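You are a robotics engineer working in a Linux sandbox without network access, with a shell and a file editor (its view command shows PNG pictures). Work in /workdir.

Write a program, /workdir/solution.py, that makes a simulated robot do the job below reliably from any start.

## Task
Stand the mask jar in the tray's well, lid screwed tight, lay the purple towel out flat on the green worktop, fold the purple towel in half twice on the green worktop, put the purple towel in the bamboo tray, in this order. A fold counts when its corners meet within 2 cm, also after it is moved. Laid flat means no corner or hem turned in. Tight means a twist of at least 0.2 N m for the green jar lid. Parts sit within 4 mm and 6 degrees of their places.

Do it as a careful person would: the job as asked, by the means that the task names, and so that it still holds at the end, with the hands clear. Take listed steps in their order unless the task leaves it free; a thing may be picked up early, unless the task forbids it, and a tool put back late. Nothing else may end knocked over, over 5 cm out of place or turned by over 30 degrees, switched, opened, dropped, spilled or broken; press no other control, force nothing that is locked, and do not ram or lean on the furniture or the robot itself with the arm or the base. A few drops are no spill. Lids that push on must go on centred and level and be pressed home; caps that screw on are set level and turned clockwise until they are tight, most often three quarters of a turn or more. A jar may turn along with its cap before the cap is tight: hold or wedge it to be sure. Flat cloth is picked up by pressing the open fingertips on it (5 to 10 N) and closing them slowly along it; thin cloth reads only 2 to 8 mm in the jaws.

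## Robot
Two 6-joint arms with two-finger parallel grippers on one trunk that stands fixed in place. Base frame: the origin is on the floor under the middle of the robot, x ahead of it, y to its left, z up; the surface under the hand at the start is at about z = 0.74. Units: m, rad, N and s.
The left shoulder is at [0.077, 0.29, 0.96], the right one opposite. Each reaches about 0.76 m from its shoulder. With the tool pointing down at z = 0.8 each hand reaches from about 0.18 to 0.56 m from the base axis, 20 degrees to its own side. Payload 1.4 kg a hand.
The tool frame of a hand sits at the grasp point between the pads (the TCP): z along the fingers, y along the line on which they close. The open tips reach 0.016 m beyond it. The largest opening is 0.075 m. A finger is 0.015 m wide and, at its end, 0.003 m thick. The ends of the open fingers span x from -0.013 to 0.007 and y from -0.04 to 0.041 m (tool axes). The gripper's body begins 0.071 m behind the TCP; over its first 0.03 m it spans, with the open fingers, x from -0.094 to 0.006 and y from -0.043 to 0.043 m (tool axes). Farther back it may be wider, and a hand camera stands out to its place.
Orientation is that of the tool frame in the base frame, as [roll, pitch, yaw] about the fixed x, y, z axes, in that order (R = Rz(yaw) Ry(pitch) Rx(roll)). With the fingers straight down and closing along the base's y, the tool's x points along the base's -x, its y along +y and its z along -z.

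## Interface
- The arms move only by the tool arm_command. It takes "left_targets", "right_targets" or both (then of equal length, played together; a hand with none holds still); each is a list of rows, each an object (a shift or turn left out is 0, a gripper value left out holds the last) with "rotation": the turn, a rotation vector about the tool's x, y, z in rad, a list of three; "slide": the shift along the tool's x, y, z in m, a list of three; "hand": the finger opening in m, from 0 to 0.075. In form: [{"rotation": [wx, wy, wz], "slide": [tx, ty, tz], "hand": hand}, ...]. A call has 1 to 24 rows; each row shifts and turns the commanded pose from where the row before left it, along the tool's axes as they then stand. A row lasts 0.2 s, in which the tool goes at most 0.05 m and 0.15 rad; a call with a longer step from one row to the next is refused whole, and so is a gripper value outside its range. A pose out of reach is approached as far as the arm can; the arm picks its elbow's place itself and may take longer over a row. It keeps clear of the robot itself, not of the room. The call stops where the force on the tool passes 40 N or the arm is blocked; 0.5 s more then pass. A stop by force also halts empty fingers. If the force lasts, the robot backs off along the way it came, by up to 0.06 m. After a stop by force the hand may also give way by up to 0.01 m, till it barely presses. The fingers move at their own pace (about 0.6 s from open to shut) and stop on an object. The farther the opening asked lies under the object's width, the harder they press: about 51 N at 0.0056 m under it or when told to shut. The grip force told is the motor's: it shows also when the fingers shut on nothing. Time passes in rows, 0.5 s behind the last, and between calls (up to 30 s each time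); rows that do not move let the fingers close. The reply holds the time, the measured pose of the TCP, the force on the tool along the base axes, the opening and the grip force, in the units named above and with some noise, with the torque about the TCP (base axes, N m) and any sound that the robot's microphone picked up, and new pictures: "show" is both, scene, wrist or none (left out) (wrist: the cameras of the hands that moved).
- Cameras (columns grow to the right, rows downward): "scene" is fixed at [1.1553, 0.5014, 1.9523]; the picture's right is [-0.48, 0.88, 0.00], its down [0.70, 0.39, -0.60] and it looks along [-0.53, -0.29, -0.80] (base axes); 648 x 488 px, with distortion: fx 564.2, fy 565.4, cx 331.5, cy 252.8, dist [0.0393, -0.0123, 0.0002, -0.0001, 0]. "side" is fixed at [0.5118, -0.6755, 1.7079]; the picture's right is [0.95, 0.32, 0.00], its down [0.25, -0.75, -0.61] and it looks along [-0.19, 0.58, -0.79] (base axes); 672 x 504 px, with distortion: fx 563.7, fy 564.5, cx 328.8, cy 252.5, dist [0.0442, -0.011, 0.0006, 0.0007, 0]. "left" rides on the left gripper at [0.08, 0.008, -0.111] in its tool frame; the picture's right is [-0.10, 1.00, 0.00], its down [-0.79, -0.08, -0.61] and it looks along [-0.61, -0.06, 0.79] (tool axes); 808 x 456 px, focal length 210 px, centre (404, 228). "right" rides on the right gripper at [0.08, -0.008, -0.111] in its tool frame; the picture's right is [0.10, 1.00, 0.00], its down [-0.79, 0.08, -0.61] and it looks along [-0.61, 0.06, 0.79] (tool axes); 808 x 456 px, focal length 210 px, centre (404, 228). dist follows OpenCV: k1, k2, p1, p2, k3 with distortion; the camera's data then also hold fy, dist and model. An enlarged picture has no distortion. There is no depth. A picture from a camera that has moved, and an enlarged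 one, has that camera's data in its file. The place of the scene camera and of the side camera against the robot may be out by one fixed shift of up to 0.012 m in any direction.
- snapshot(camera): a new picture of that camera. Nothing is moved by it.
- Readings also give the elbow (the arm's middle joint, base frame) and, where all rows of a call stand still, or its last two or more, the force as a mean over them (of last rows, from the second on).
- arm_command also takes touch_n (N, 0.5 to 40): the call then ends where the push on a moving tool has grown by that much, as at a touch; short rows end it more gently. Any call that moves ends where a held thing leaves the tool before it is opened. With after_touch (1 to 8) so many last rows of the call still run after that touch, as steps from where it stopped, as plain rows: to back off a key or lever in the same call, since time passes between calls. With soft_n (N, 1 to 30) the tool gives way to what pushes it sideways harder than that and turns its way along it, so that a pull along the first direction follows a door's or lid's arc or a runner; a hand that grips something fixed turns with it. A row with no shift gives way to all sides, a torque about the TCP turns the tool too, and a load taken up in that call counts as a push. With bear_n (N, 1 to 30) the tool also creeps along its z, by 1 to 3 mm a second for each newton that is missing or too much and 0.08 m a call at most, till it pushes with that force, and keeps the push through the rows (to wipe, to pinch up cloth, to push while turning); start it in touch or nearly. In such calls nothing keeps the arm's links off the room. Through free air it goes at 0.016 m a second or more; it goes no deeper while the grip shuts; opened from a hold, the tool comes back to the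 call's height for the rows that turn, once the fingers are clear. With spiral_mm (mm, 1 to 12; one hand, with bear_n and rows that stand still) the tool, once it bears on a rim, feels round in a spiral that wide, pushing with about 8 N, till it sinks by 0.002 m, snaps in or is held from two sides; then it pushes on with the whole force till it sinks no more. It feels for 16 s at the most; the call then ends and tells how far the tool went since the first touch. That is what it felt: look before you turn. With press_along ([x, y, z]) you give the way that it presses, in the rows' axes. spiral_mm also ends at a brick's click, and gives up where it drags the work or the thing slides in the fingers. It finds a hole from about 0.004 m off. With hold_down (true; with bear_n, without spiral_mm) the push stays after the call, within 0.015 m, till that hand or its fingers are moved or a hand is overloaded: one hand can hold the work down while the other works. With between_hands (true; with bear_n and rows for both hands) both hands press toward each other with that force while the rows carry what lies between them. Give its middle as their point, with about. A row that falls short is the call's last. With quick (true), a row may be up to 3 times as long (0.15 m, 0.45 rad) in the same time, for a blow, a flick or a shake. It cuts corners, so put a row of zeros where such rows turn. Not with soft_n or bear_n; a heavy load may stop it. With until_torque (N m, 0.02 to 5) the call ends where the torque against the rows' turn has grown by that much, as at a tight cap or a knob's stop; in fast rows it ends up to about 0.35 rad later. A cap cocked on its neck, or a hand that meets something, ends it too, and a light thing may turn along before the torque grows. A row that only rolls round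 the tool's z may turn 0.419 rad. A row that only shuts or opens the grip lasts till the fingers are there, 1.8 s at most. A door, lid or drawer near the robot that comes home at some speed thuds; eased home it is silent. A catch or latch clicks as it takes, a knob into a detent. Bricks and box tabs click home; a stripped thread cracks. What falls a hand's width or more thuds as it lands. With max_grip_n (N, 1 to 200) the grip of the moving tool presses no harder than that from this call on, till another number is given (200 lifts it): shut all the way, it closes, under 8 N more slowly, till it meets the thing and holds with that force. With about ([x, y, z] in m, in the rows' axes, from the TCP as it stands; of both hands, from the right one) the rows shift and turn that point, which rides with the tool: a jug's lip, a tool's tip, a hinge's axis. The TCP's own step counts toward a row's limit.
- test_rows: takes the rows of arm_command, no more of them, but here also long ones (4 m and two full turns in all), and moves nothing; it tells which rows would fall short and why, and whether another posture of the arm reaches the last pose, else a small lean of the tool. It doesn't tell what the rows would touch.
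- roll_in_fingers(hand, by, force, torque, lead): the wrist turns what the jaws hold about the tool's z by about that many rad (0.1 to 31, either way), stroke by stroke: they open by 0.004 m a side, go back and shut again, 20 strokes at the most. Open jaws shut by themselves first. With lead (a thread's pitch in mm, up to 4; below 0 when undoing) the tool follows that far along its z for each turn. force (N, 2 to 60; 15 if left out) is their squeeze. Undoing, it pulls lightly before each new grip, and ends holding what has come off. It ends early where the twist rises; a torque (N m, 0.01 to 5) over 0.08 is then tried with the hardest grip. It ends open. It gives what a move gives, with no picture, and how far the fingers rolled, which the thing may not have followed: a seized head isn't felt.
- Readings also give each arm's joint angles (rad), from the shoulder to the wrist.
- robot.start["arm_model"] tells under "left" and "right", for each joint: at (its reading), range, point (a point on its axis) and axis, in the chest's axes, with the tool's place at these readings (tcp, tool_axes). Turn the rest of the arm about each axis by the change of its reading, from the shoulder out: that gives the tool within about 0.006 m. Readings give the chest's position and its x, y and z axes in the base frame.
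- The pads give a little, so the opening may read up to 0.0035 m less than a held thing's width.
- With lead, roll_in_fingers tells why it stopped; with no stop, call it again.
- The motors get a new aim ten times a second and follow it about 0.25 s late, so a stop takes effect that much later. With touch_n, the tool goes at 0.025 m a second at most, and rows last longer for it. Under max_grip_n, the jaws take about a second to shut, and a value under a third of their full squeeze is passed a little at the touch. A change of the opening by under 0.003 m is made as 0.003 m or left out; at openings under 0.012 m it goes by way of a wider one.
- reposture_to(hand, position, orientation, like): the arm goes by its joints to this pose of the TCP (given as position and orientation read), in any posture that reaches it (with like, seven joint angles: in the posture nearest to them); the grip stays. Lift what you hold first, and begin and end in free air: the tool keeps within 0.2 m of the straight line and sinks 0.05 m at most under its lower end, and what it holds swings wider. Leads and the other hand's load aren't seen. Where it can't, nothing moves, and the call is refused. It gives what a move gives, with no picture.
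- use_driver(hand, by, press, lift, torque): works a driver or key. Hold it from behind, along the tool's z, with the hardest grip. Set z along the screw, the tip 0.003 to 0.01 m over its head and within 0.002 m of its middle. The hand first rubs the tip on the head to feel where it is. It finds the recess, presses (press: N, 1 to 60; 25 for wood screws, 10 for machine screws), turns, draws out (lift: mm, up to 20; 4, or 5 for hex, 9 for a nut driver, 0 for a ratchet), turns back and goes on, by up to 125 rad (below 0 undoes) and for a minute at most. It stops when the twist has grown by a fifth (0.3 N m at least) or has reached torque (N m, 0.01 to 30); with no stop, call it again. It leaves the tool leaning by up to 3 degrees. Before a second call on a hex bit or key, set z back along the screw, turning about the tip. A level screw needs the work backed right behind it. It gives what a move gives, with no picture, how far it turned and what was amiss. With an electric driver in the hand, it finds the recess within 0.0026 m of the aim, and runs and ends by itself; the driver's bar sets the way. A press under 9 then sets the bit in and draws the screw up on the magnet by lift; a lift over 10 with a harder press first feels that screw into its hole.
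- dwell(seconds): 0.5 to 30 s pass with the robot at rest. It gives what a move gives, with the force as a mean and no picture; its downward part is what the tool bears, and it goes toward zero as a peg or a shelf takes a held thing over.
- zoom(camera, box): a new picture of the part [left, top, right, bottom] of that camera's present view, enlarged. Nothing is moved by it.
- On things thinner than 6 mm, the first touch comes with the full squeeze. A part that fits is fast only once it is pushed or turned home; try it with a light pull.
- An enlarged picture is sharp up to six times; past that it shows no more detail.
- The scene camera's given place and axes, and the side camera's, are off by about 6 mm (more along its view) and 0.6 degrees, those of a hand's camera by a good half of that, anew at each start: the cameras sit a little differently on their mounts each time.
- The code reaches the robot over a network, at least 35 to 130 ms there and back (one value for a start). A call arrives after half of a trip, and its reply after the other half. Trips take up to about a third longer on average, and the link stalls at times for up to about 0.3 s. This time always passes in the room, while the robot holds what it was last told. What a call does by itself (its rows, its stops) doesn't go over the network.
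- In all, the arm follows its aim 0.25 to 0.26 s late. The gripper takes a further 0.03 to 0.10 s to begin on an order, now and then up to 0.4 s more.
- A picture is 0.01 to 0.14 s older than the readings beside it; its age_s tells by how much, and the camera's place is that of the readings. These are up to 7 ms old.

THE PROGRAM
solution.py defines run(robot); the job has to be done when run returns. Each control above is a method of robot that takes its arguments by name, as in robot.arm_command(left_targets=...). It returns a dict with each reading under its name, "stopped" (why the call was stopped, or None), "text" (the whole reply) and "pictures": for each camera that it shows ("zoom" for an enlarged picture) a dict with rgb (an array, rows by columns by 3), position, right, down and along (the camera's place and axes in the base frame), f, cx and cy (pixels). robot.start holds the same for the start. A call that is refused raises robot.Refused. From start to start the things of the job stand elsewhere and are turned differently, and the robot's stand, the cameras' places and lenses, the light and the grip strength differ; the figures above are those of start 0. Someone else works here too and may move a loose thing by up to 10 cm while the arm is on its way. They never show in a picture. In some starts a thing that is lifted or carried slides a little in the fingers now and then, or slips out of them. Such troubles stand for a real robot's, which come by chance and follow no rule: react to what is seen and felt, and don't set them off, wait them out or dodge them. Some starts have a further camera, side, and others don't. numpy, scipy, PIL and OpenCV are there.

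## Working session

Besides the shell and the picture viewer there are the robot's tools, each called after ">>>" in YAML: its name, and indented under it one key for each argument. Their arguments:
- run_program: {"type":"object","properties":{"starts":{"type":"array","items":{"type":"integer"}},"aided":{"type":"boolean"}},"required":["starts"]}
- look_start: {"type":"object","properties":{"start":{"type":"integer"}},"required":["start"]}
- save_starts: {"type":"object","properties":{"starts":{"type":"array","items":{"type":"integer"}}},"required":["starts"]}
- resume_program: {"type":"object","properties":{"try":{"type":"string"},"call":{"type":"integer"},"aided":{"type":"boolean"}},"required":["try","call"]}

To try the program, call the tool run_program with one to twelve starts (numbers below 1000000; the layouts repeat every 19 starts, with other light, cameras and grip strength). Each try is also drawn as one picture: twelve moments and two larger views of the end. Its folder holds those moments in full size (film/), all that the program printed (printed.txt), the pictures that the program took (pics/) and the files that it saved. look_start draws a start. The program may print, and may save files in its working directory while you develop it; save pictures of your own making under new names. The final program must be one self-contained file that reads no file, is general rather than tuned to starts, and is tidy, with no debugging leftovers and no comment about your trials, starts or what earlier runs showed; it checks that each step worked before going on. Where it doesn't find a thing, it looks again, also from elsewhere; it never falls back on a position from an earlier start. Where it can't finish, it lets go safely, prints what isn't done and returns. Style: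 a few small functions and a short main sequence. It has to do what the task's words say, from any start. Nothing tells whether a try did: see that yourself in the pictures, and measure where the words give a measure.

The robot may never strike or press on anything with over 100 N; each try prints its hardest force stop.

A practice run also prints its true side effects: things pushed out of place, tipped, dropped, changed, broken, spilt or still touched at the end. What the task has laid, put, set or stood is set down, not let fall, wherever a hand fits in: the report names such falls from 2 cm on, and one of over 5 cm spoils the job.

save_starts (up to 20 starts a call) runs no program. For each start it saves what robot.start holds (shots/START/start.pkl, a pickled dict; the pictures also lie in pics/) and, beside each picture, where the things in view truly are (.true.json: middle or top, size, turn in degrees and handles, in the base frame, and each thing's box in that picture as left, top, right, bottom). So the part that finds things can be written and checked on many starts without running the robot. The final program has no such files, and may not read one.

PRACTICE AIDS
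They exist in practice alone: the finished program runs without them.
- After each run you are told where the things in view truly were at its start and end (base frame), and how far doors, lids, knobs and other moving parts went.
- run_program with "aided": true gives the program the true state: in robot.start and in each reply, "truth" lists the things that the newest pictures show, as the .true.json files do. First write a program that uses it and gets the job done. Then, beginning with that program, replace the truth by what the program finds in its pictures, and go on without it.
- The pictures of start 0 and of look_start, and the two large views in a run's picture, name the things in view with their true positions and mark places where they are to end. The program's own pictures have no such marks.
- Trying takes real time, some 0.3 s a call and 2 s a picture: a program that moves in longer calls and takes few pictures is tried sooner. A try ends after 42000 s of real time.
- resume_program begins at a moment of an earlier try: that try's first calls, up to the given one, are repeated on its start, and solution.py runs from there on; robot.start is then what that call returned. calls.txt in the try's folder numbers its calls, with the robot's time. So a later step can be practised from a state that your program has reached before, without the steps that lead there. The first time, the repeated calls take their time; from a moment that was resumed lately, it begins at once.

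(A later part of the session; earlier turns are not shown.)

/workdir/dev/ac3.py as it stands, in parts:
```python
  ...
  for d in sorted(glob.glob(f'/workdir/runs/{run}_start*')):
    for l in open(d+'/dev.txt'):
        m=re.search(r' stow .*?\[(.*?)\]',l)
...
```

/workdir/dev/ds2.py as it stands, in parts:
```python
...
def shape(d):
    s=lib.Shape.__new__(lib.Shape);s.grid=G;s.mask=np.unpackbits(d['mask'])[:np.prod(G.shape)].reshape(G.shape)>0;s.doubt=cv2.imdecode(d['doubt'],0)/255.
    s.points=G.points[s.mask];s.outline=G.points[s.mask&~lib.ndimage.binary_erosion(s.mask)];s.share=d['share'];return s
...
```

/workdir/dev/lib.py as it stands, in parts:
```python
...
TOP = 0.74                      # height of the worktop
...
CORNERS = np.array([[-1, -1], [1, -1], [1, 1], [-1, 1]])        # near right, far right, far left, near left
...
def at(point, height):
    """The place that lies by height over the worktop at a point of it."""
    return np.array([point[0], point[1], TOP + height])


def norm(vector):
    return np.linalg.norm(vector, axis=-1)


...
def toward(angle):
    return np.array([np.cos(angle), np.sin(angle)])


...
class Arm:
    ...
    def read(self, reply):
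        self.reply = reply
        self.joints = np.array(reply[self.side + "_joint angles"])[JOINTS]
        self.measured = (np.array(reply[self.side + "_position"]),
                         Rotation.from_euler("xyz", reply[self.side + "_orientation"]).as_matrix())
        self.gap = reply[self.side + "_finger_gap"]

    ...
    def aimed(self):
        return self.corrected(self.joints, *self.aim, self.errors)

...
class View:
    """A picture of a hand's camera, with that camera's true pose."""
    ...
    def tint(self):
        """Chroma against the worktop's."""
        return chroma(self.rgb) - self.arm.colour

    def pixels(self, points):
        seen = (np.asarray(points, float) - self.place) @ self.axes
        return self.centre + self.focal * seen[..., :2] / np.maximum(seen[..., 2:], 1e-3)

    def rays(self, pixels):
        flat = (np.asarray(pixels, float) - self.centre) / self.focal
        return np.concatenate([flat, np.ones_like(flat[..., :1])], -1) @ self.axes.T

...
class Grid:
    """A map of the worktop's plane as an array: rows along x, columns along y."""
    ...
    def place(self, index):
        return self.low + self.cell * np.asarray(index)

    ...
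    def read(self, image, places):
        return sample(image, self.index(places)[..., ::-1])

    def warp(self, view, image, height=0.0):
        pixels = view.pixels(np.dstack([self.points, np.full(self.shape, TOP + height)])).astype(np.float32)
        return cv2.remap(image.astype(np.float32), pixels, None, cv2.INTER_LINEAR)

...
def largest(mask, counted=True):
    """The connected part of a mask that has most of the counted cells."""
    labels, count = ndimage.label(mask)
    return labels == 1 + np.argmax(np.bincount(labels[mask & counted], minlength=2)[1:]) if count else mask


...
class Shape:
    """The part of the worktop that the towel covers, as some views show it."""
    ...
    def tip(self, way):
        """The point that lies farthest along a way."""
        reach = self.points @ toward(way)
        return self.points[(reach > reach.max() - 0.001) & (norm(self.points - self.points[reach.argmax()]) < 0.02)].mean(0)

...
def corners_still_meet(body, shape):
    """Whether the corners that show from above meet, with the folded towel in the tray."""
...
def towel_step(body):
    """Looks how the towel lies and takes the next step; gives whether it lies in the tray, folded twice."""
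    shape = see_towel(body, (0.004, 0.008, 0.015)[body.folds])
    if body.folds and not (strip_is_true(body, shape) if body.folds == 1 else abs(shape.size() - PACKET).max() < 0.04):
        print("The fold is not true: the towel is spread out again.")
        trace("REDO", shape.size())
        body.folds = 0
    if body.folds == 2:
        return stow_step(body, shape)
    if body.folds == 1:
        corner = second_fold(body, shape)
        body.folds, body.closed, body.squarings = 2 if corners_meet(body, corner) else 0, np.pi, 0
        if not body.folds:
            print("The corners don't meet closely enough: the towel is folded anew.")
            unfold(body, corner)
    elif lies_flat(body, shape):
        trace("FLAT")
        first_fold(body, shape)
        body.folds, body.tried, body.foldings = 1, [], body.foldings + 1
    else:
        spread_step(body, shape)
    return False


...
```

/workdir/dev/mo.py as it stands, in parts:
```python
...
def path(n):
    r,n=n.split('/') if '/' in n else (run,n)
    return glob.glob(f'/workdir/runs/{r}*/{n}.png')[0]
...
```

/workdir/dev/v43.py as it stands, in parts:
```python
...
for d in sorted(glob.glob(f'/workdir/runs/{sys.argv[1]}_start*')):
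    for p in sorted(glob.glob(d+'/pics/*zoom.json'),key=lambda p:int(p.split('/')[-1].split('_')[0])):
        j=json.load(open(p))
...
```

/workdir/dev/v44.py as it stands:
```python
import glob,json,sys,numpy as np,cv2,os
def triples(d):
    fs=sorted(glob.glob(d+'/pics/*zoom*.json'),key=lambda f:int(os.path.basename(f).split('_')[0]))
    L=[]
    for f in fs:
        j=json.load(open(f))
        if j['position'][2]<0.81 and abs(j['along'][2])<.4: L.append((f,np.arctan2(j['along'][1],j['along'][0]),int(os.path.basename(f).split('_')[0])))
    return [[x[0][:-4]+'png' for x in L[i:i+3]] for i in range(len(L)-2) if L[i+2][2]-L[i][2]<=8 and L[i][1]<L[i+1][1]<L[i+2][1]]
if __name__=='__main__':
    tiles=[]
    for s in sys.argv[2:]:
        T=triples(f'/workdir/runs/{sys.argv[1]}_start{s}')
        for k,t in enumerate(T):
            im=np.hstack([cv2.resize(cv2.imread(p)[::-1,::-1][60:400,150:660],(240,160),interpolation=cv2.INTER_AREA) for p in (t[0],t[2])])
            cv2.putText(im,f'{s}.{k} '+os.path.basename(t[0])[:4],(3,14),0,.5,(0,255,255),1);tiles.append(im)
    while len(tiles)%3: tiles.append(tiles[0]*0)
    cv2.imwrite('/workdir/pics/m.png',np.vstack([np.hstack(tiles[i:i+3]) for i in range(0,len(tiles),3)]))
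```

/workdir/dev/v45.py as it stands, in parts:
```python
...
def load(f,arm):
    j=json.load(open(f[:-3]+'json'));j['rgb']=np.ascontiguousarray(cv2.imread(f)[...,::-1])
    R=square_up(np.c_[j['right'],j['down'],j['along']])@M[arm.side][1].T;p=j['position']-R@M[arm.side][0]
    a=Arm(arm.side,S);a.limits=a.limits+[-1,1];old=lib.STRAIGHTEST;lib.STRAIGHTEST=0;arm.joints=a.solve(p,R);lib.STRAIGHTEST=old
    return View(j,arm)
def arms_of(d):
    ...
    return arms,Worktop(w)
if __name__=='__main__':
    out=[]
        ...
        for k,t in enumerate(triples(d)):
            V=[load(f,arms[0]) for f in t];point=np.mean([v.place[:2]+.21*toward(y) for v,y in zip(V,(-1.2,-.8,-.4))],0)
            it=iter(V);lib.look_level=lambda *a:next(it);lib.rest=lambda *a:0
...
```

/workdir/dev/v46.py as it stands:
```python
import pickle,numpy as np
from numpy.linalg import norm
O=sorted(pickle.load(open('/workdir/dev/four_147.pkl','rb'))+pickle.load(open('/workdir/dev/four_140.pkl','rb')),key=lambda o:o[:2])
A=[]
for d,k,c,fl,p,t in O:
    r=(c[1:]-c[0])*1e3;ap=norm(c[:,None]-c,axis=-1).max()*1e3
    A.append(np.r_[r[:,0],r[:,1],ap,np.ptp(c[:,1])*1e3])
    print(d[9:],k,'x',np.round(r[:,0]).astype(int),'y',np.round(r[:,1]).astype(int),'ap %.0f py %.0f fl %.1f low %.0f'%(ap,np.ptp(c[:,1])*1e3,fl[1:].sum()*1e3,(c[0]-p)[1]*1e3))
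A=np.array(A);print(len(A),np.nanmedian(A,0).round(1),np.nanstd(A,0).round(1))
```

```bash
cd /workdir/dev; python3 - <<'E'
s=open('v45.py').read()
s=s.replace("point=np.mean([v.place[:2]+.21*toward(y) for v,y in zip(V,(-1.2,-.8,-.4))],0)","point=aimed(V)")
s=s.replace("if __name__",'''def aimed(V):
    from scipy.optimize import least_squares
    def res(p):
        px=[v.pixels([at(p+.035*c,l) for c in CORNERS for l in(0,.04)]) for v in V]
        return [(q.min(0)+q.max(0))[0]/2-v.rgb.shape[1]/2 for q,v in zip(px,V)]
    return least_squares(res,V[1].place[:2]+.21*toward(-.8)).x
if __name__''')
open('v45.py','w').write(s)
s=open('v46.py').read().replace("np.round(r[:,0]).astype(int)","np.nan_to_num(r[:,0],nan=99).round().astype(int)").replace("np.round(r[:,1]).astype(int)","np.nan_to_num(r[:,1],nan=99).round().astype(int)").replace("    print(d[9:]","    if d>'140': print(d[9:]")
open('v46.py','w').write(s)
E
(OMP_NUM_THREADS=1 python3 v45.py 147 136 & OMP_NUM_THREADS=1 python3 v45.py 140; wait) | cut -c1-40; python3 v46.py
```

```text
skip /workdir/runs/140_start427 ['000_le
424 0 x [-4 -5 -1] y [14 19  7] ap 19 py 19 fl 1.7 low -21
424 1 x [6 3 2] y [ 7  3 -3] ap 11 py 10 fl 0.8 low -12
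424 2 x [ -3  -5 -10] y [24 34 34] ap 36 py 34 fl 10.0 low -22
424 3 x [-11 -14 -15] y [30 34 32] ap 36 py 34 fl 1.6 low -38
424 4 x [5 6 1] y [  0  -8 -15] ap 15 py 15 fl 2.0 low -3
424 5 x [2 1 5] y [ 3  4 -3] ap 8 py 7 fl 2.3 low -7
425 0 x [ 3  0 -1] y [ 1 -1 -4] ap 7 py 5 fl 1.9 low -1
426 0 x [ 7 11  4] y [ -2  -2 -10] ap 11 py 10 fl 4.4 low -2
428 0 x [5 5 4] y [ 4  3 -4] ap 8 py 8 fl 1.4 low -4
429 0 x [-6 -2 -5] y [20 22 28] ap 29 py 28 fl 1.0 low -25
430 0 x [ 7  0 -4] y [  2   1 -13] ap 19 py 15 fl 6.3 low -9
430 1 x [10  4  9] y [  0   5 -11] ap 16 py 16 fl 5.6 low -4
430 2 x [6 5 4] y [ 4  0 -5] ap 9 py 9 fl 0.7 low -11
431 0 x [-6  0 -3] y [20 26 27] ap 28 py 27 fl 1.0 low -31
432 0 x [-5  0  5] y [15  8 -2] ap 20 py 17 fl 1.1 low -18
432 1 x [ 7 14  4] y [ 4  8 -1] ap 16 py 8 fl 2.9 low -12
433 0 x [ 6 17  7] y [ 2  4 -5] ap 18 py 9 fl 6.4 low -3
433 1 x [-1 12 30] y [ 3 -5 -7] ap 33 py 10 fl 7.2 low 3
433 2 x [12 16 13] y [ 0  2 -3] ap 16 py 5 fl 2.1 low 6
435 0 x [ -8 -13  -9] y [18 20 16] ap 24 py 20 fl 1.8 low -25
436 0 x [ 3 11 -5] y [10  8 -6] ap 22 py 16 fl 2.4 low -17
436 1 x [ 8 -6 99] y [ 4 11 99] ap nan py nan fl 12.6 low -9
436 2 x [  7 -17 -17] y [ -7 -20 -14] ap 27 py 20 fl 4.3 low 3
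436 3 x [ -4  -6 -18] y [5 9 0] ap 18 py 9 fl 4.6 low -6
436 4 x [3 2 6] y [ 7  7 -1] ap 9 py 8 fl 1.2 low -6
436 5 x [  2   7 -11] y [ -1   2 -28] ap 34 py 29 fl 2.4 low 2
437 0 x [17 12 12] y [ 1  1 -6] ap 17 py 7 fl 5.1 low -7
437 1 x [-13 -15 -22] y [37 38 26] ap 40 py 38 fl 3.5 low -37
438 0 x [-3  6 -2] y [1 2 6] ap 8 py 6 fl 7.7 low -3
438 1 x [ 3 10  1] y [ 7  4 -4] ap 12 py 11 fl 1.8 low -13
439 0 x [-9  0  3] y [31 30 39] ap 39 py 39 fl 1.9 low -32
439 1 x [ -4 -11  -9] y [32 50 43] ap 51 py 50 fl 2.4 low -40
439 2 x [2 6 6] y [31 37 40] ap 41 py 40 fl 3.1 low -40
439 3 x [-7  0  1] y [33 35 36] ap 36 py 36 fl 1.7 low -40
440 0 x [ 8 13  8] y [5 6 1] ap 15 py 6 fl 1.1 low 22
440 1 x [4 4 3] y [4 7 0] ap 8 py 7 fl 1.4 low -7
441 0 x [7 3 2] y [ 6 12 -3] ap 15 py 15 fl 1.6 low -5
441 1 x [-6 -6 -7] y [16 21 17] ap 22 py 21 fl 2.1 low -21
441 2 x [-5 -4 -4] y [1 3 0] ap 5 py 3 fl 3.9 low -5
442 0 x [16 18  6] y [ 5  5 -8] ap 19 py 13 fl 2.2 low -5
442 1 x [  4   3 -12] y [-2  1 -7] ap 17 py 8 fl 2.0 low -4
442 2 x [3 5 5] y [3 7 8] ap 9 py 8 fl 1.9 low -12
443 0 x [-7  1 -4] y [29 32 22] ap 32 py 32 fl 1.5 low -39
444 0 x [4 0 2] y [ 4  2 -6] ap 10 py 10 fl 3.3 low -9
445 0 x [8 7 7] y [ 2 -1 -8] ap 10 py 9 fl 1.8 low -2
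446 0 x [-6  2  4] y [3 4 0] ap 11 py 4 fl 9.8 low -6
446 1 x [ 7 10  2] y [ 4  5 -7] ap 14 py 12 fl 5.9 low -6
446 2 x [  7  -1 -16] y [ 5  2 11] ap 23 py 11 fl 4.5 low -8
446 3 x [  6   5 -17] y [ 6 12 23] ap 28 py 23 fl 8.0 low -14
447 0 x [ 4  2 -1] y [7 9 1] ap 9 py 9 fl 1.3 low -8
81 [ 3.   3.  -0.4  5.2  7.2 -0.2 17.8 13.7] [ 7.   7.9  9.8 11.2 13.4 16.9 10.9 11.5]
```

```bash
cd /workdir/dev; cat > v47.py <<'E'
from v45 import *
TRUE={437:9.1,438:14.2,439:14,440:14,441:17,442:15.5,443:20.6,444:16.6,445:10.2,446:17.5,447:16.4}
ims=[]
for d in sorted(glob.glob('/workdir/runs/147_start*')):
    arms,w=arms_of(d)
    fs=sorted(glob.glob(d+'/pics/*zoom.json'),key=lambda f:int(os.path.basename(f).split('_')[0]))
    for f in fs:
        j=json.load(open(f));n=int(os.path.basename(f).split('_')[0])
        if n>250 and j['position'][1]<w.right+.25 and j['position'][0]<w.near+.22:
            v=load(f[:-4]+'png',arms[1]);r=v.rays(np.array(v.rgb.shape[1::-1])/2);c=(v.place+r*(TOP+.022-v.place[2])/r[2])[:2]
            class T: angle=0;along,left=np.eye(2)
            class B: tray=T;worktop=w
            sh=Shape(B,[v],.022,Grid(c-.05,c+.05,.0006));lib.from_above=lambda *a:(v,sh);L={}
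            lib.trace=lambda t,*a:L.__setitem__(t,a)
            ok=corners_still_meet(B,sh);_,nl,a,b=L['stair'];m=np.hypot(max(a,-nl[0]),b-nl[1])*1e3
            print(d[-3:],n,np.round(-nl*1e3,1),'ahead %.1f aside %.1f -> %.1f'%(a*1e3,b*1e3,m),'true',TRUE.get(int(d[-3:])) if f==fs[-1] else '')
            I=np.ascontiguousarray(cv2.resize(v.rgb[::-1,::-1,::-1][40:340,250:650],(320,240)));cv2.putText(I,f'{d[-3:]} {n} {m:.0f}',(4,16),0,.55,(0,255,255),1);ims.append(I)
while len(ims)%4: ims.append(ims[0]*0)
cv2.imwrite('/workdir/pics/m.png',np.vstack([np.hstack(ims[i:i+4]) for i in range(0,len(ims),4)]))
E
python3 v47.py
```

```text
436 287 [1.5 1. ] ahead 2.5 aside 0.0 -> 2.7 true 
436 411 [1.5 1. ] ahead 2.5 aside 0.0 -> 2.7 true 
436 653 [1.5 1. ] ahead 2.5 aside 0.0 -> 2.7 true 
436 802 [1.5 0.9] ahead 2.5 aside 0.0 -> 2.7 true 
436 810 [1.5 1. ] ahead 2.5 aside 0.0 -> 2.7 true 
436 1026 [1.8 1.4] ahead 2.5 aside 0.0 -> 2.9 true 
436 1062 [1.8 1.7] ahead 2.5 aside 0.0 -> 3.0 true 
436 1363 [1.5 1. ] ahead 2.5 aside 0.0 -> 2.7 true 
436 1597 [1.5 1. ] ahead 2.5 aside 0.0 -> 2.7 true 
436 1701 [11.7  8.8] ahead 20.0 aside 0.0 -> 21.9 true 
436 2016 [1.5 1. ] ahead 2.5 aside 0.0 -> 2.7 true 
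436 2120 [14.6 17.6] ahead 12.5 aside 1.5 -> 24.1 true 
436 2230 [1.5 1. ] ahead 2.5 aside 0.0 -> 2.7 true 
437 252 [1.5 1. ] ahead 2.5 aside 0.0 -> 2.7 true 
437 570 [2.6 2.1] ahead 10.5 aside 0.5 -> 10.8 true 9.1
438 628 [7.  2.7] ahead 14.0 aside 1.0 -> 14.5 true 14.2
439 293 [1.5 1. ] ahead 2.5 aside 0.0 -> 2.7 true 
439 302 [1.5 1. ] ahead 2.5 aside 0.0 -> 2.7 true 
439 657 [1.5 1. ] ahead 2.5 aside 0.0 -> 2.7 true 
439 984 [1.5 1. ] ahead 2.5 aside 0.0 -> 2.7 true 
439 1305 [2.9 2.1] ahead 15.0 aside 0.0 -> 15.2 true 14
440 492 [1.5 1. ] ahead 2.5 aside 0.0 -> 2.7 true 
440 500 [1.5 1. ] ahead 2.5 aside 0.0 -> 2.7 true 
440 506 [1.5 1. ] ahead 2.5 aside 0.0 -> 2.7 true 
440 510 [1.8 1.3] ahead 2.5 aside 0.0 -> 2.8 true 
440 515 [1.5 1. ] ahead 2.5 aside 0.0 -> 2.7 true 
440 519 [1.9 1.7] ahead 2.5 aside 0.0 -> 3.0 true 
440 606 [2.6 1.3] ahead 14.0 aside 1.0 -> 14.2 true 14
441 294 [1.5 1. ] ahead 2.5 aside 0.0 -> 2.7 true 
441 302 [1.5 1. ] ahead 2.5 aside 0.0 -> 2.7 true 
441 308 [1.5 1. ] ahead 2.5 aside 0.0 -> 2.7 true 
441 312 [1.5 1. ] ahead 2.5 aside 0.0 -> 2.7 true 
441 317 [2.6 1.3] ahead 2.5 aside 0.0 -> 2.9 true 
441 322 [1.5 1. ] ahead 2.5 aside 0.0 -> 2.7 true 
441 549 [1.7 1.2] ahead 2.5 aside 0.0 -> 2.8 true 
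441 557 [1.5 1. ] ahead 2.5 aside 0.0 -> 2.7 true 
441 563 [1.5 1. ] ahead 2.5 aside 0.0 -> 2.7 true 
441 567 [1.5 1. ] ahead 2.5 aside 0.0 -> 2.7 true 
441 572 [1.5 1. ] ahead 2.5 aside 0.0 -> 2.7 true 
441 576 [1.6 1.4] ahead 2.5 aside 0.0 -> 2.8 true 
441 663 [8.2 9.2] ahead 17.0 aside 2.0 -> 20.4 true 
441 704 [1.5 1. ] ahead 2.5 aside 0.0 -> 2.7 true 
441 712 [1.5 1. ] ahead 2.5 aside 0.0 -> 2.7 true 
441 818 [5.8 5.1] ahead 18.5 aside 0.0 -> 19.2 true 17
442 676 [1.5 1. ] ahead 2.5 aside 0.0 -> 2.7 true 
442 790 [13.3  4.6] ahead 18.0 aside 1.0 -> 18.9 true 15.5
443 276 [1.5 1. ] ahead 2.5 aside 0.0 -> 2.7 true 
443 385 [1.5 1. ] ahead 15.5 aside 12.0 -> 20.3 true 20.6
444 315 [1.5 1. ] ahead 2.5 aside 0.0 -> 2.7 true 
444 323 [1.5 1. ] ahead 2.5 aside 0.0 -> 2.7 true 
444 439 [3.6 1.8] ahead 17.5 aside 6.0 -> 19.2 true 16.6
445 256 [1.4 0.8] ahead 2.5 aside 0.0 -> 2.6 true 
445 264 [1.5 1. ] ahead 2.5 aside 0.0 -> 2.7 true 
445 374 [7.2 3.4] ahead 11.5 aside 0.0 -> 12.0 true 10.2
446 729 [1.7 1. ] ahead 2.5 aside 0.0 -> 2.7 true 
446 737 [1.5 1. ] ahead 2.5 aside 0.0 -> 2.7 true 
446 843 [10.6  3.6] ahead 18.5 aside 2.0 -> 19.3 true 17.5
447 352 [14.6 10.8] ahead 14.5 aside 2.0 -> 19.4 true 16.4
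```

View /workdir/pics/m.png

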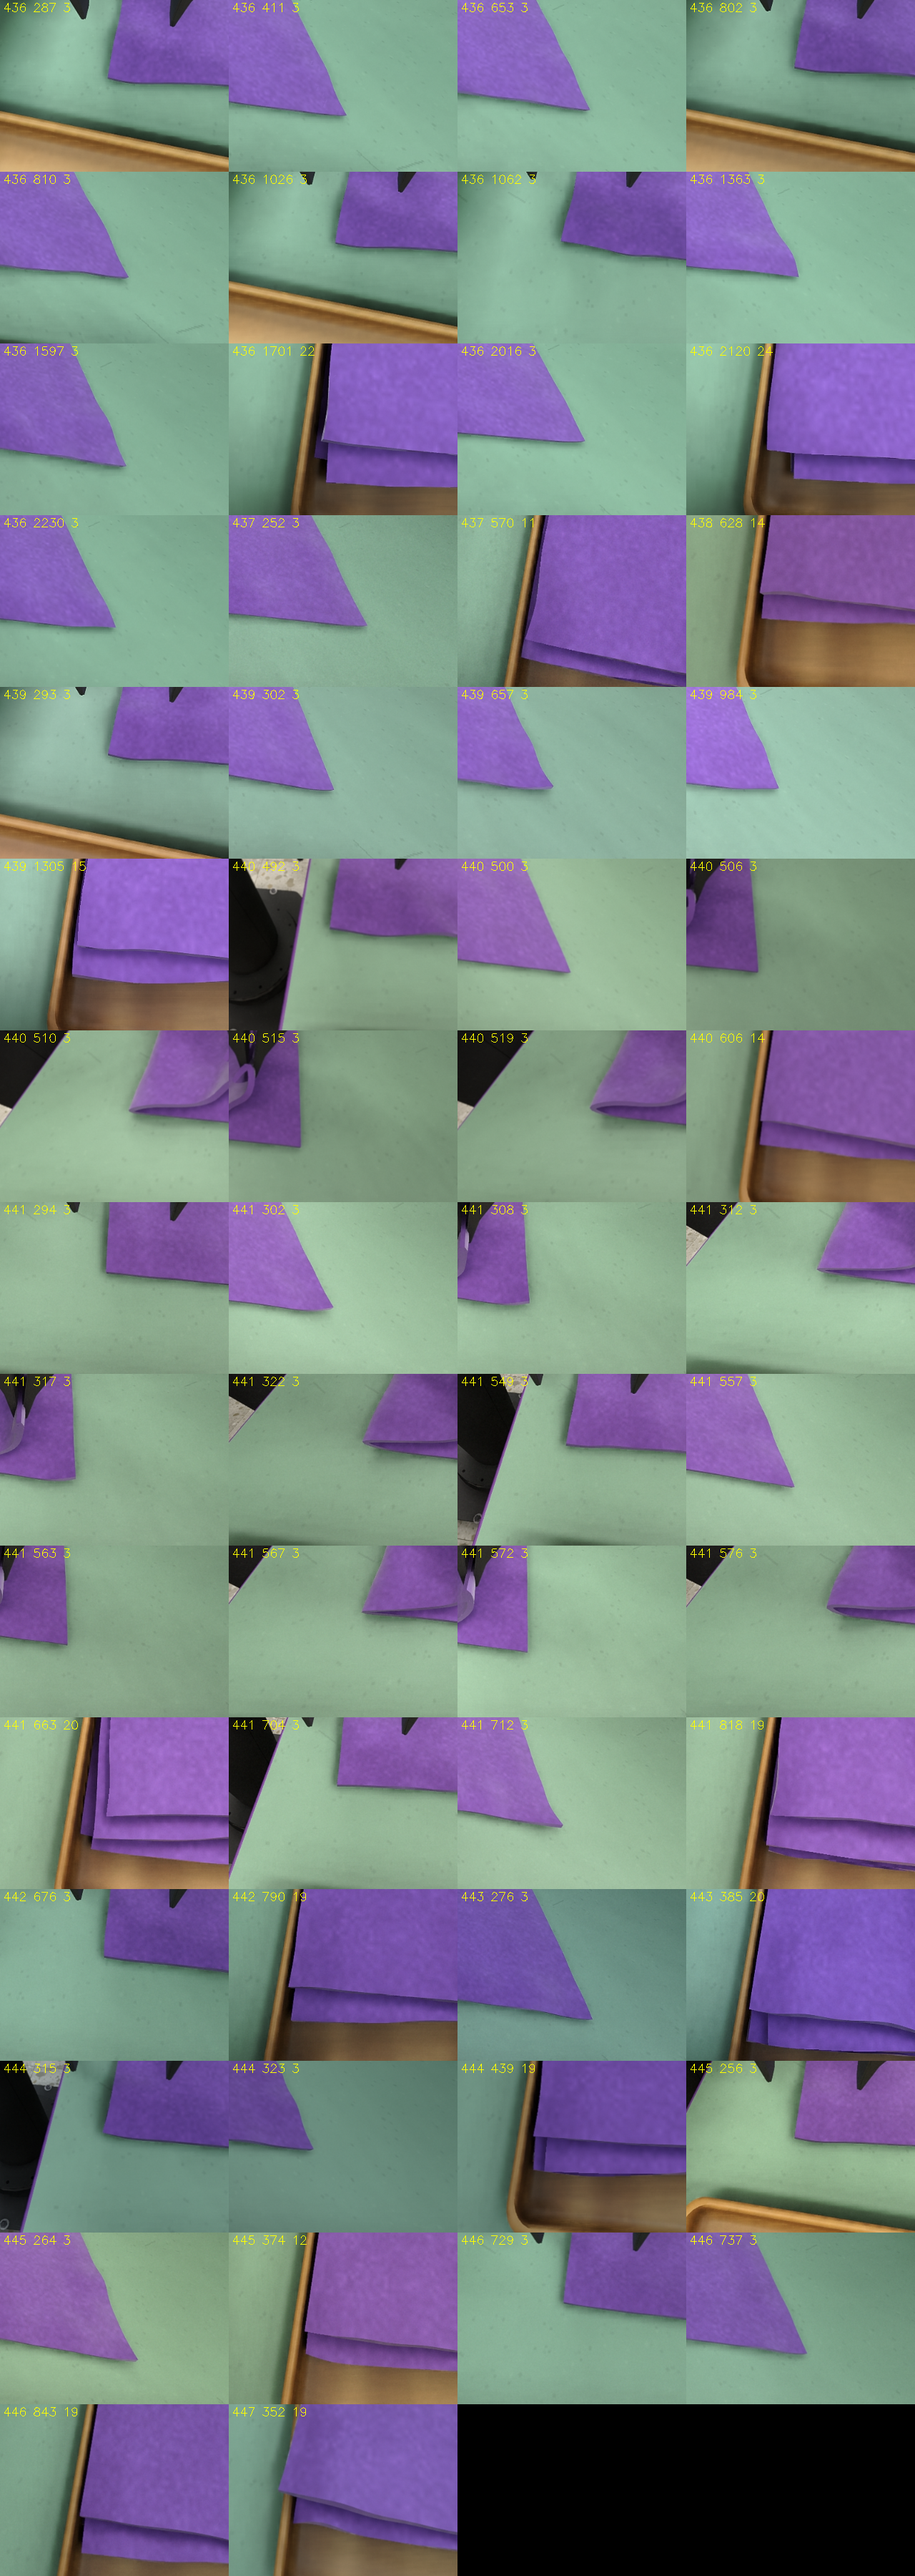

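```bash
cd /workdir/dev; cat > v48.py <<'E'
from v45 import *
import matplotlib; matplotlib.use('Agg')
E
python3 -c "import matplotlib" 2>&1 | tail -1; cat > v48.py <<'E'
from v45 import *
O={(o[0][9:],o[1]):o for o in pickle.load(open('four_147.pkl','rb'))+pickle.load(open('four_140.pkl','rb'))}
def profile(V,point,lo=-8,hi=40):
    masks=[largest(ndimage.median_filter(v.tint[...,1]<-0.27,5)) for v in V]
    grid,tips=Grid(point-0.04,point+0.04,0.0005),np.full((hi-lo,2),np.nan)
    for level in range(lo,hi):
        solid=grid.points[np.min([grid.warp(v,m,level/1000) for v,m in zip(V,masks)],axis=0)>.5]
        if len(solid): tips[level-lo]=solid[solid.sum(1)>solid.sum(1).max()-.0014].mean(0)
    return tips,masks
if __name__=='__main__':
  rows=[]
  for key in sys.argv[1:]:
    s,k=key.split('.');d,_,c,fl,point,t=O[s,int(k)];arms,w=arms_of('/workdir/runs/'+d);V=[load(f,arms[0]) for f in t]
    tips,masks=profile(V,point);ims=[]
    for v,m in zip(V,masks):
        I=v.rgb[...,::-1].copy();I[m&~ndimage.binary_erosion(m,iterations=2)]=(0,255,255)
        for h in(0,.01,.02): cv2.circle(I,tuple(int(x) for x in v.pixels(at(c[1],h))),4,(0,0,255),-1)
        ims.append(cv2.resize(I[::-1,::-1][60:430,220:620],(240,222),interpolation=cv2.INTER_AREA))
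    P=np.full((222,240,3),255,np.uint8)
    for h in range(0,40,10): cv2.line(P,(0,int(220-(h+8)*4.5)),(240,int(220-(h+8)*4.5)),(200,200,200))
    for i,p in enumerate(tips):
        if not np.isnan(p[0]):
            for a,col in((0,(255,0,0)),(1,(0,0,255))): cv2.circle(P,(int(140+(p-point)[a]*3000),int(220-i*4.5)),2,col,-1)
    cv2.putText(P,key,(2,14),0,.5,(0,0,0));rows.append(np.hstack(ims+[P]))
  cv2.imwrite('/workdir/pics/m.png',np.vstack(rows))
E
python3 v48.py 439.0 443.0 431.0 438.0 446.0
```

```text
ModuleNotFoundError: No module named 'matplotlib'
```

View /workdir/pics/m.png

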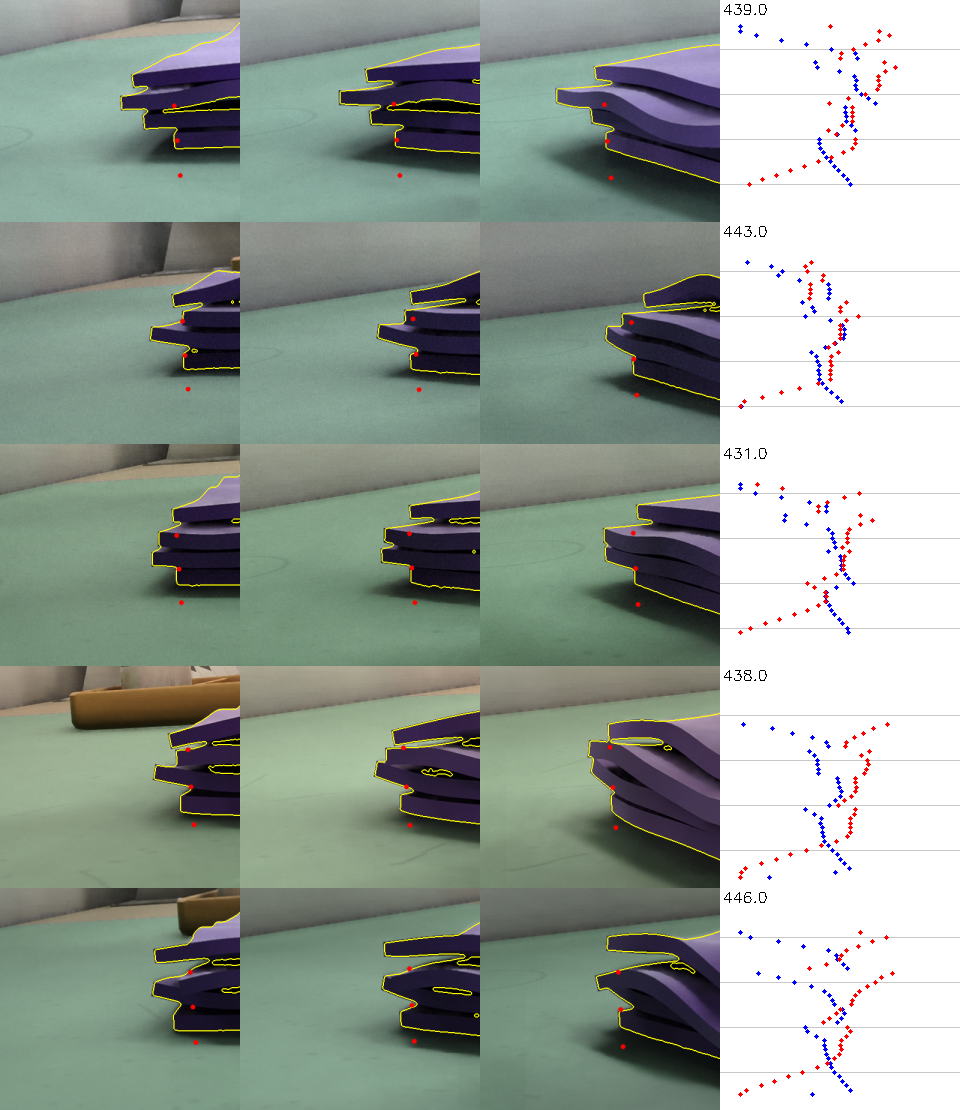

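```bash
cd /workdir/runs; grep -H " four " 1[23]*/dev.txt | sed 's/\/dev.txt//; s/\.0//g' | cut -c1-110 | tail -45; ls 13*/f2_*.true | wc -l; sed -n '/^def seen_fingertips/,/^def calibrate/p' ../dev/parts/b_vision.py; sed -n '/^def keep(/,+2p' ../dev/harness.py
```

```text
131_start317:275 four [1, 5, 11, 18] [[4, -8], [-5, -5], [-3, 5], [3, 12]]
131_start317:557 four [5, 12, 19, 27] [[0, -1], [-0, 0], [0, -0], [-1, 1]]
131_start318:342 four [1, 5, 13, 19] [[5, -7], [-7, 4], [-5, -4], [10, 17]]
131_start318:560 four [5, 12, 18, 24] [[0, -0], [-0, -0], [0, 0], [-0, 0]]
131_start319:336 four [4, 10, 16, 26] [[0, -0], [-0, -0], [0, 0], [-0, 0]]
131_start319:581 four [4, 11, 17, 27] [[-0, 0], [0, -0], [0, -0], [-0, 1]]
131_start319:846 four [4, 12, 16, 28] [[0, -0], [-1, 1], [0, -1], [-0, 0]]
131_start320:315 four [3, 11, 17, 23] [[0, -0], [-0, 1], [1, 0], [-0, -0]]
131_start320:909 four [4, 10, 18, 23] [[0, 1], [0, -0], [-0, -0], [-0, 0]]
131_start321:324 four [3, 11, 16, 23] [[0, 0], [-0, 0], [-0, -0], [1, -0]]
131_start321:544 four [3, 10, 16, 26] [[0, 0], [-0, -0], [0, -0], [-0, 1]]
131_start322:399 four [3, 10, 15, 22] [[0, 0], [-0, 0], [0, -0], [-1, -0]]
131_start322:672 four [4, 9, 14, 25] [[0, 0], [-0, -0], [0, -0], [-0, 1]]
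131_start322:911 four [3, 10, 15, 27] [[-1, -0], [-0, 0], [0, -0], [0, 1]]
131_start323:285 four [1, 7, 15, 21] [[37, -18], [6, -3], [-32, 14], [-6, 3]]
131_start323:470 four [5, 11, 20, 31] [[1, -0], [-0, 0], [0, -0], [-1, 2]]
131_start323:685 four [4, 10, 16, 25] [[0, 0], [-1, -0], [0, -0], [-0, 0]]
131_start323:873 four [5, 11, 16, 28] [[-0, -0], [0, 0], [0, -0], [-1, 1]]
131_start324:358 four [3, 11, 15, 24] [[0, -1], [-3, 3], [-0, -0], [0, 0]]
131_start324:523 four [3, 10, 16, 22] [[-0, -0], [-0, 0], [0, -1], [0, 0]]
131_start325:392 four [5, 9, 13, 18] [[-2, 1], [-7, -1], [4, -3], [2, 5]]
131_start325:552 four [4, 10, 18, 23] [[-0, 0], [0, -0], [0, -0], [-17, 22]]
131_start325:746 four [5, 12, 18, 27] [[-0, -0], [0, 0], [0, -0], [-1, 1]]
131_start326:368 four [4, 10, 16, 26] [[-0, 1], [0, -0], [0, -0], [-0, 0]]
131_start326:575 four [4, 10, 15, 23] [[0, 0], [0, -0], [-0, -0], [-0, 0]]
131_start327:408 four [5, 12, 18, 25] [[-0, -0], [0, -0], [-0, 0], [0, 0]]
131_start327:589 four [4, 10, 18, 28] [[-0, -0], [0, -1], [0, 0], [-1, 1]]
131_start327:731 four [3, 11, 17, 25] [[0, -0], [-1, -0], [0, 0], [-0, 0]]
133_start328:279 four [5, 12, 17, 24] [[0, -0], [0, 0], [-0, -0], [-0, 0]]
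133_start328:539 four [1, 12, 16, 24] [[-2, -0], [2, 14], [-2, -1], [2, 0]]
133_start328:700 four [4, 11, 16, 22] [[0, 1], [-0, -0], [0, 0], [-0, -0]]
133_start329:531 four [4, 11, 16, 28] [[-0, 0], [-0, -0], [1, -0], [0, 1]]
133_start330:411 four [1, 5, 13, 18] [[7, -8], [1, -2], [-1, 2], [-12, 28]]
133_start330:688 four [5, 11, 18, 35] [[0, -0], [-0, 0], [0, -1], [-2, 2]]
133_start330:882 four [4, 9, 21, 26] [[0, -0], [1, -0], [-0, 1], [-0, 0]]
133_start331:291 four [1, 8, 13, 20] [[0, -1], [-0, 0], [0, -0], [-0, 0]]
133_start331:503 four [3, 9, 15, 25] [[0, -0], [-0, -0], [0, 0], [-1, 0]]
133_start332:359 four [1, 6, 12, 26] [[2, -7], [-9, 0], [5, -0], [-2, 4]]
133_start333:318 four [1, 6, 12, 17] [[3, -9], [-6, -1], [-3, 1], [4, 10]]
133_start333:505 four [3, 10, 15, 24] [[1, -0], [0, 0], [-0, -0], [-1, 1]]
133_start334:652 four [4, 8, 13, 25] [[-0, 0], [6, -6], [0, 0], [-0, -0]]
133_start334:826 four [5, 10, 21, 26] [[0, -0], [1, -1], [-0, 0], [-15, 15]]
133_start335:392 four [4, 10, 17, 27] [[-1, 0], [-3, 3], [1, -1], [1, -0]]
133_start335:562 four [4, 10, 15, 25] [[-0, 0], [0, 0], [-0, -0], [0, -0]]
135_start332:890 four [5, 11, 17, 24] [[-0, -0], [-0, -0], [0, 0], [0, 0]]
72
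def seen_fingertips(views):
    """The rays, in the camera's axes, to the ends of the open fingers, which stay put while all else moves."""
    image = np.median([view.rgb[185:245, 320:490].max(2) for view in views], axis=0).astype(np.float32)
    image = cv2.resize(image, None, fx=4, fy=4, interpolation=cv2.INTER_CUBIC)
    dark = image < (np.percentile(image, 3) + np.median(image)) / 2
    tips = []
    for first in (0, 340):
        rows, columns = np.nonzero(largest(dark[:, first:first + 340]))
        end = rows < rows.min() + 8
        tips.append([320 + (first + columns[end].mean() - 1.5) / 4, 185 + (rows.min() - 2) / 4])
    return (np.array(tips) - views[0].centre) / views[0].focal


def calibrate(arms, views):
def keep(name, v):
    d = dict(rgb=v.rgb, focal=v.focal, centre=v.centre, place=v.place, axes=v.axes, colour=v.arm.colour, arm=v.arm.side if v.arm else None)
    pickle.dump(d, open(name + '.view', 'wb'))
```

```bash
cd /workdir/dev; cat > v49.py <<'E'
from v45 import *
def loadv(f):
    d=pickle.load(open(f,'rb'));v=View.__new__(View);v.__dict__.update({k:d[k] for k in('rgb','focal','centre','place','axes')})
    v.arm=type('A',(),dict(colour=d['colour']));return v
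def truths():
    for f in sorted(glob.glob('/workdir/runs/13*/f2_*.true')):
        n=int(f.split('_')[-1][:-5]);p,T=pickle.load(open(f,'rb'));d=os.path.dirname(f)
        fs=[f'{d}/f2_{n-k}.view' for k in range(3)]
        if all(map(os.path.exists,fs)): yield d[-12:]+':%d'%n,[loadv(x) for x in fs],p,T
def stacks(V,point,lo=-12,hi=52):
    masks=[largest(ndimage.median_filter(v.tint[...,1]<-0.27,5)) for v in V];grid=Grid(point-0.04,point+0.04,0.0005)
    return grid,np.array([[grid.warp(v,m,l/1000)>.5 for l in range(lo,hi)] for v,m in zip(V,masks)])
def tips_of(grid,S,offs):
    solid=np.all([S[k,6+o:58+o] for k,o in enumerate(offs)],0).reshape(52,-1);P=grid.points.reshape(-1,2);r=np.where(solid,P.sum(1).astype(np.float32),-9)
    w=solid&(r>r.max(1,keepdims=True)-.0014)
    with np.errstate(all='ignore'): return w@P/w.sum(1,keepdims=True)
if __name__=='__main__':
    D=[]
    for name,V,p,T in truths():
        grid,S=stacks(V,p);D.append((name,p,T,{(a,b):tips_of(grid,S,(a,0,b)) for a in range(-6,7) for b in range(-3,4)}))
    pickle.dump(D,open('four_true.pkl','wb'))
E
time python3 v49.py; cat > v50.py <<'E'
import pickle,numpy as np
from lib import norm
D=pickle.load(open('four_true.pkl','rb'))
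def combos(A,wide):
    return np.array([[a,b,c,d] for a in A for b in (range(a+4,a+10) if wide else range(a+4,13)) for c in range(b+4,30) for d in range(c+5,40)])+6
OLD,NEW=combos(range(1,6),0),combos(range(-3,11),1)
def pick(tips,C):
    fl=np.convolve(np.fmin(norm(np.diff(tips,axis=0)),.003),[1,1]);L=C[fl[C].sum(1).argmin()];return tips[L],fl[L],L-6
sp=lambda c:norm(c[:,None,:2]-c[:,:2]).max()*1e3
def acc(c,fl,p,spare=.92): return c[0,1]<p[1]+.009/spare and fl[1:].sum()<.0045/spare and sp(c)<20-4*spare and np.ptp(c[:,1])<.02-.007*spare
def err(c,T): e=(c-T[:,:2])*1e3;return norm(e-np.median(e,0)).max()
if __name__=='__main__':
  for name,p,T,tp in D:
    c,fl,L=pick(tp[0,0],OLD)
    best=min(tp,key=lambda o:pick(tp[o],NEW)[1].sum()+.0002*np.abs(o).sum());c2,fl2,L2=pick(tp[best],NEW)
    good=sp(T)<16.3 and np.ptp(T[:,1])<.0136
    if err(c,T)>3 or err(c2,T)>3 or acc(c,fl,p)!=good or acc(c2,fl2,p)!=good:
        print(name[9:],'true %.0f %d'%(sp(T),good),'| old',L,'e%.0f f%.1f'%(err(c,T),fl[1:].sum()*1e3),int(acc(c,fl,p)),'| new',best,L2,'e%.0f f%.1f'%(err(c2,T),fl2[1:].sum()*1e3),int(acc(c2,fl2,p)),np.round((T[:,2]-.74)*1e3).astype(int))
  print(len(D),sum(sp(T)<16.3 and np.ptp(T[:,1])<.0136 for _,_,T,_ in D))
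E
python3 v50.py
```

```text
305:568 true 14 0 | old [ 4 10 16 27] e1 f1.9 1 | new (0, 0) [ 4 10 16 27] e1 f1.9 1 [ 3  9 14 26]
307:669 true 22 0 | old [ 5 10 14 20] e11 f6.5 0 | new (-1, 1) [ 7 11 15 20] e10 f5.4 0 [ 3  8 10 18]
311:531 true 21 0 | old [ 1  7 16 27] e32 f2.2 0 | new (0, 0) [ 7 11 16 27] e14 f7.2 0 [ 3  4 14 25]
311:708 true 16 0 | old [ 4 10 17 23] e7 f6.1 0 | new (-1, -1) [ 5 11 17 24] e7 f5.4 0 [ 3  8 14 26]
313:425 true 14 0 | old [ 5 12 18 24] e1 f4.2 1 | new (-1, 1) [ 6 12 18 24] e0 f1.2 1 [ 3  9 15 21]
314:266 true 13 1 | old [ 5 12 20 25] e1 f5.4 0 | new (0, 0) [ 5 13 20 25] e1 f4.2 1 [ 3 11 18 22]
315:545 true 13 1 | old [ 5 12 16 31] e4 f7.7 0 | new (0, 1) [ 4 11 16 30] e5 f7.2 0 [ 3 14 14 30]
316:501 true 23 0 | old [ 5 12 17 30] e24 f7.7 0 | new (-1, 0) [ 4 12 17 30] e24 f7.4 0 [ 3 10 15 21]
316:659 true 36 0 | old [ 3 10 16 25] e5 f2.3 0 | new (-1, 0) [ 4 10 17 25] e4 f2.1 0 [ 3  8 14 20]
316:849 true 22 0 | old [ 1  5 14 21] e6 f8.8 0 | new (-2, 0) [ 3  7 15 20] e6 f6.2 0 [ 3  8 13 19]
314:564 true 16 0 | old [ 5  9 16 27] e17 f6.8 0 | new (1, 1) [ 5 10 16 26] e9 f5.8 0 [ 4 16 17 26]
317:275 true 16 0 | old [ 1  5 11 18] e13 f1.1 0 | new (0, 0) [-3  5 11 18] e29 f1.1 0 [ 3  9 16 21]
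318:342 true 19 0 | old [ 1  5 13 19] e20 f4.0 0 | new (0, -1) [ 2  6 13 19] e20 f4.0 1 [ 3 10 17 21]
319:846 true 14 1 | old [ 4 12 16 28] e2 f6.5 0 | new (0, 0) [ 4 12 16 28] e2 f6.5 0 [ 3 10 13 27]
323:285 true 43 0 | old [ 1  7 15 21] e42 f10.0 0 | new (0, 0) [ 7 15 21 29] e49 f13.6 0 [ 3  8  4 19]
324:358 true 13 1 | old [ 3 11 15 24] e5 f5.0 0 | new (1, 0) [ 3 11 15 24] e5 f3.6 1 [ 3 10 14 23]
325:392 true 10 1 | old [ 5  9 13 18] e7 f5.7 0 | new (0, 1) [ 4 13 18 24] e0 f1.9 1 [ 3 13 17 22]
325:552 true 12 1 | old [ 4 10 18 23] e28 f6.6 0 | new (-1, 0) [ 5 11 19 25] e5 f5.6 0 [ 3  9 17 21]
326:575 true 15 0 | old [ 4 10 15 23] e0 f0.7 1 | new (0, 0) [ 4 10 15 23] e0 f0.7 1 [ 3  8 13 21]
327:731 true 14 1 | old [ 3 11 17 25] e1 f4.0 1 | new (0, 1) [ 4 12 16 24] e4 f3.9 1 [ 3 10 14 23]
328:539 true 23 0 | old [ 1 12 16 24] e15 f5.5 0 | new (-1, 0) [ 2 11 15 24] e12 f5.9 0 [ 3  8 10 22]
330:411 true 19 0 | old [ 1  5 13 18] e30 f7.1 0 | new (1, 0) [-3  5 12 17] e27 f5.5 0 [ 3 11 17 29]
331:291 true 17 0 | old [ 1  8 13 20] e1 f1.2 0 | new (0, 0) [-1  8 13 20] e11 f1.2 0 [ 3  7 13 19]
332:359 true 13 1 | old [ 1  6 12 26] e9 f1.6 0 | new (0, 2) [ 5 11 17 25] e1 f2.1 1 [ 3 10 16 23]
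333:318 true 10 1 | old [ 1  6 12 17] e10 f0.9 1 | new (0, 1) [ 5 11 17 23] e1 f5.9 0 [ 3  9 15 21]
334:652 true 17 0 | old [ 4  8 13 25] e8 f6.6 0 | new (0, 1) [ 4 13 20 25] e14 f5.3 0 [ 3  8 10 23]
334:826 true 17 0 | old [ 5 10 21 26] e21 f5.9 0 | new (0, 2) [ 5  9 20 25] e0 f5.4 0 [ 3  7 19 22]
335:392 true 15 0 | old [ 4 10 17 27] e4 f5.4 0 | new (0, -1) [ 4 10 17 28] e3 f4.4 1 [ 3  9 16 26]
72 40
real	0m33.746s
user	0m59.803s
sys	0m0.283s
```

```bash
cd /workdir/dev; cat > v51.py <<'E'
from v45 import *
ims=[];A=[]
for d in sorted(glob.glob('/workdir/runs/14[07]_start*')):
    try: arms,w=arms_of(d)
    except Failed: continue
    fs=sorted(glob.glob(d+'/pics/*zoom.json'),key=lambda f:int(os.path.basename(f).split('_')[0]));out=[]
    for f in fs:
        j=json.load(open(f));n=int(os.path.basename(f).split('_')[0])
        if n>200 and os.path.exists(f'{d}/pics/{n-1:03d}_right.png') and abs(j['position'][2]-.99)<.016 and j['along'][0]>.5 and j['position'][0]>.38 and j['position'][1]>w.right+.22:
            v=load(f[:-4]+'png',arms[1]);r=v.rays(np.array(v.rgb.shape[1::-1])/2);c=(v.place+r*(TOP+.01-v.place[2])/r[2])[:2]
            class B: worktop=w
            sh=Shape(B,[v],.01,Grid(c-.05,c+.05,.0006));g=(sh.tip(-.3)-sh.tip(-1.2))*1e3;out.append('%d:%s %.0f'%(n,np.round(g).astype(int),norm(g)));A.append(norm(g))
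            if norm(g)>17.5:
                I=np.ascontiguousarray(cv2.resize(v.rgb[::-1,::-1,::-1][80:380,204:604],(240,180)));cv2.putText(I,f'{d[-3:]} {n} {norm(g):.0f}',(4,16),0,.55,(0,255,255),1);ims.append(I)
    print(d[-3:],open(d+'/printed.txt').read().count('not true'),*out,sep=' | ')
print(np.percentile(A,[10,25,50,75,90]).round(1),len(A))
while len(ims)%5: ims.append(ims[0]*0)
cv2.imwrite('/workdir/pics/m.png',np.vstack([np.hstack(ims[i:i+5]) for i in range(0,len(ims),5)]))
E
python3 v51.py; python3 - <<'E'
import sys;sys.path.insert(0,'/workdir/dev')
from v50 import *
for name,C in(('old',OLD),('1..8',combos(range(1,9),1)),('2..8',combos(range(2,9),1)),('3..8',combos(range(3,9),1))):
  for shift in(-3,0,3):
    r=[]
    for n,p,T,tp in D:
        t=np.roll(tp[0,0],shift,0);c,fl,L=pick(t,C);r.append((sp(T)<16.3 and np.ptp(T[:,1])<.0136,acc(c,fl,p),sp(T)))
    r=np.array(r);print(name,shift,'good accepted',int((r[:,0]*r[:,1]).sum()),'others accepted',r[(r[:,0]==0)&(r[:,1]==1),2].round())
E
```

```text
old -3 good accepted 33 others accepted [14. 14. 15.]
old 0 good accepted 33 others accepted [14. 14. 15.]
old 3 good accepted 12 others accepted [24. 23.]
1..8 -3 good accepted 33 others accepted [14. 14. 15.]
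1..8 0 good accepted 34 others accepted [14. 14. 15.]
1..8 3 good accepted 33 others accepted [14. 14. 15.]
2..8 -3 good accepted 30 others accepted [14. 14. 15.]
2..8 0 good accepted 34 others accepted [14. 14. 15.]
2..8 3 good accepted 33 others accepted [14. 14. 15.]
3..8 -3 good accepted 23 others accepted [14. 14. 15.]
3..8 0 good accepted 33 others accepted [14. 14. 15.]
3..8 3 good accepted 33 others accepted [14. 14. 15.]Traceback (most recent call last):
  File "/workdir/dev/v51.py", line 12, in <module>
    sh=Shape(B,[v],.01,Grid(c-.05,c+.05,.0006));g=(sh.tip(-.3)-sh.tip(-1.2))*1e3;out.append('%d:%s %.0f'%(n,np.round(g).astype(int),norm(g)));A.append(norm(g))
  File "/workdir/dev/lib.py", line 1306, in __init__
    raise Missing("the towel was not found")
lib.Missing: the towel was not found
```

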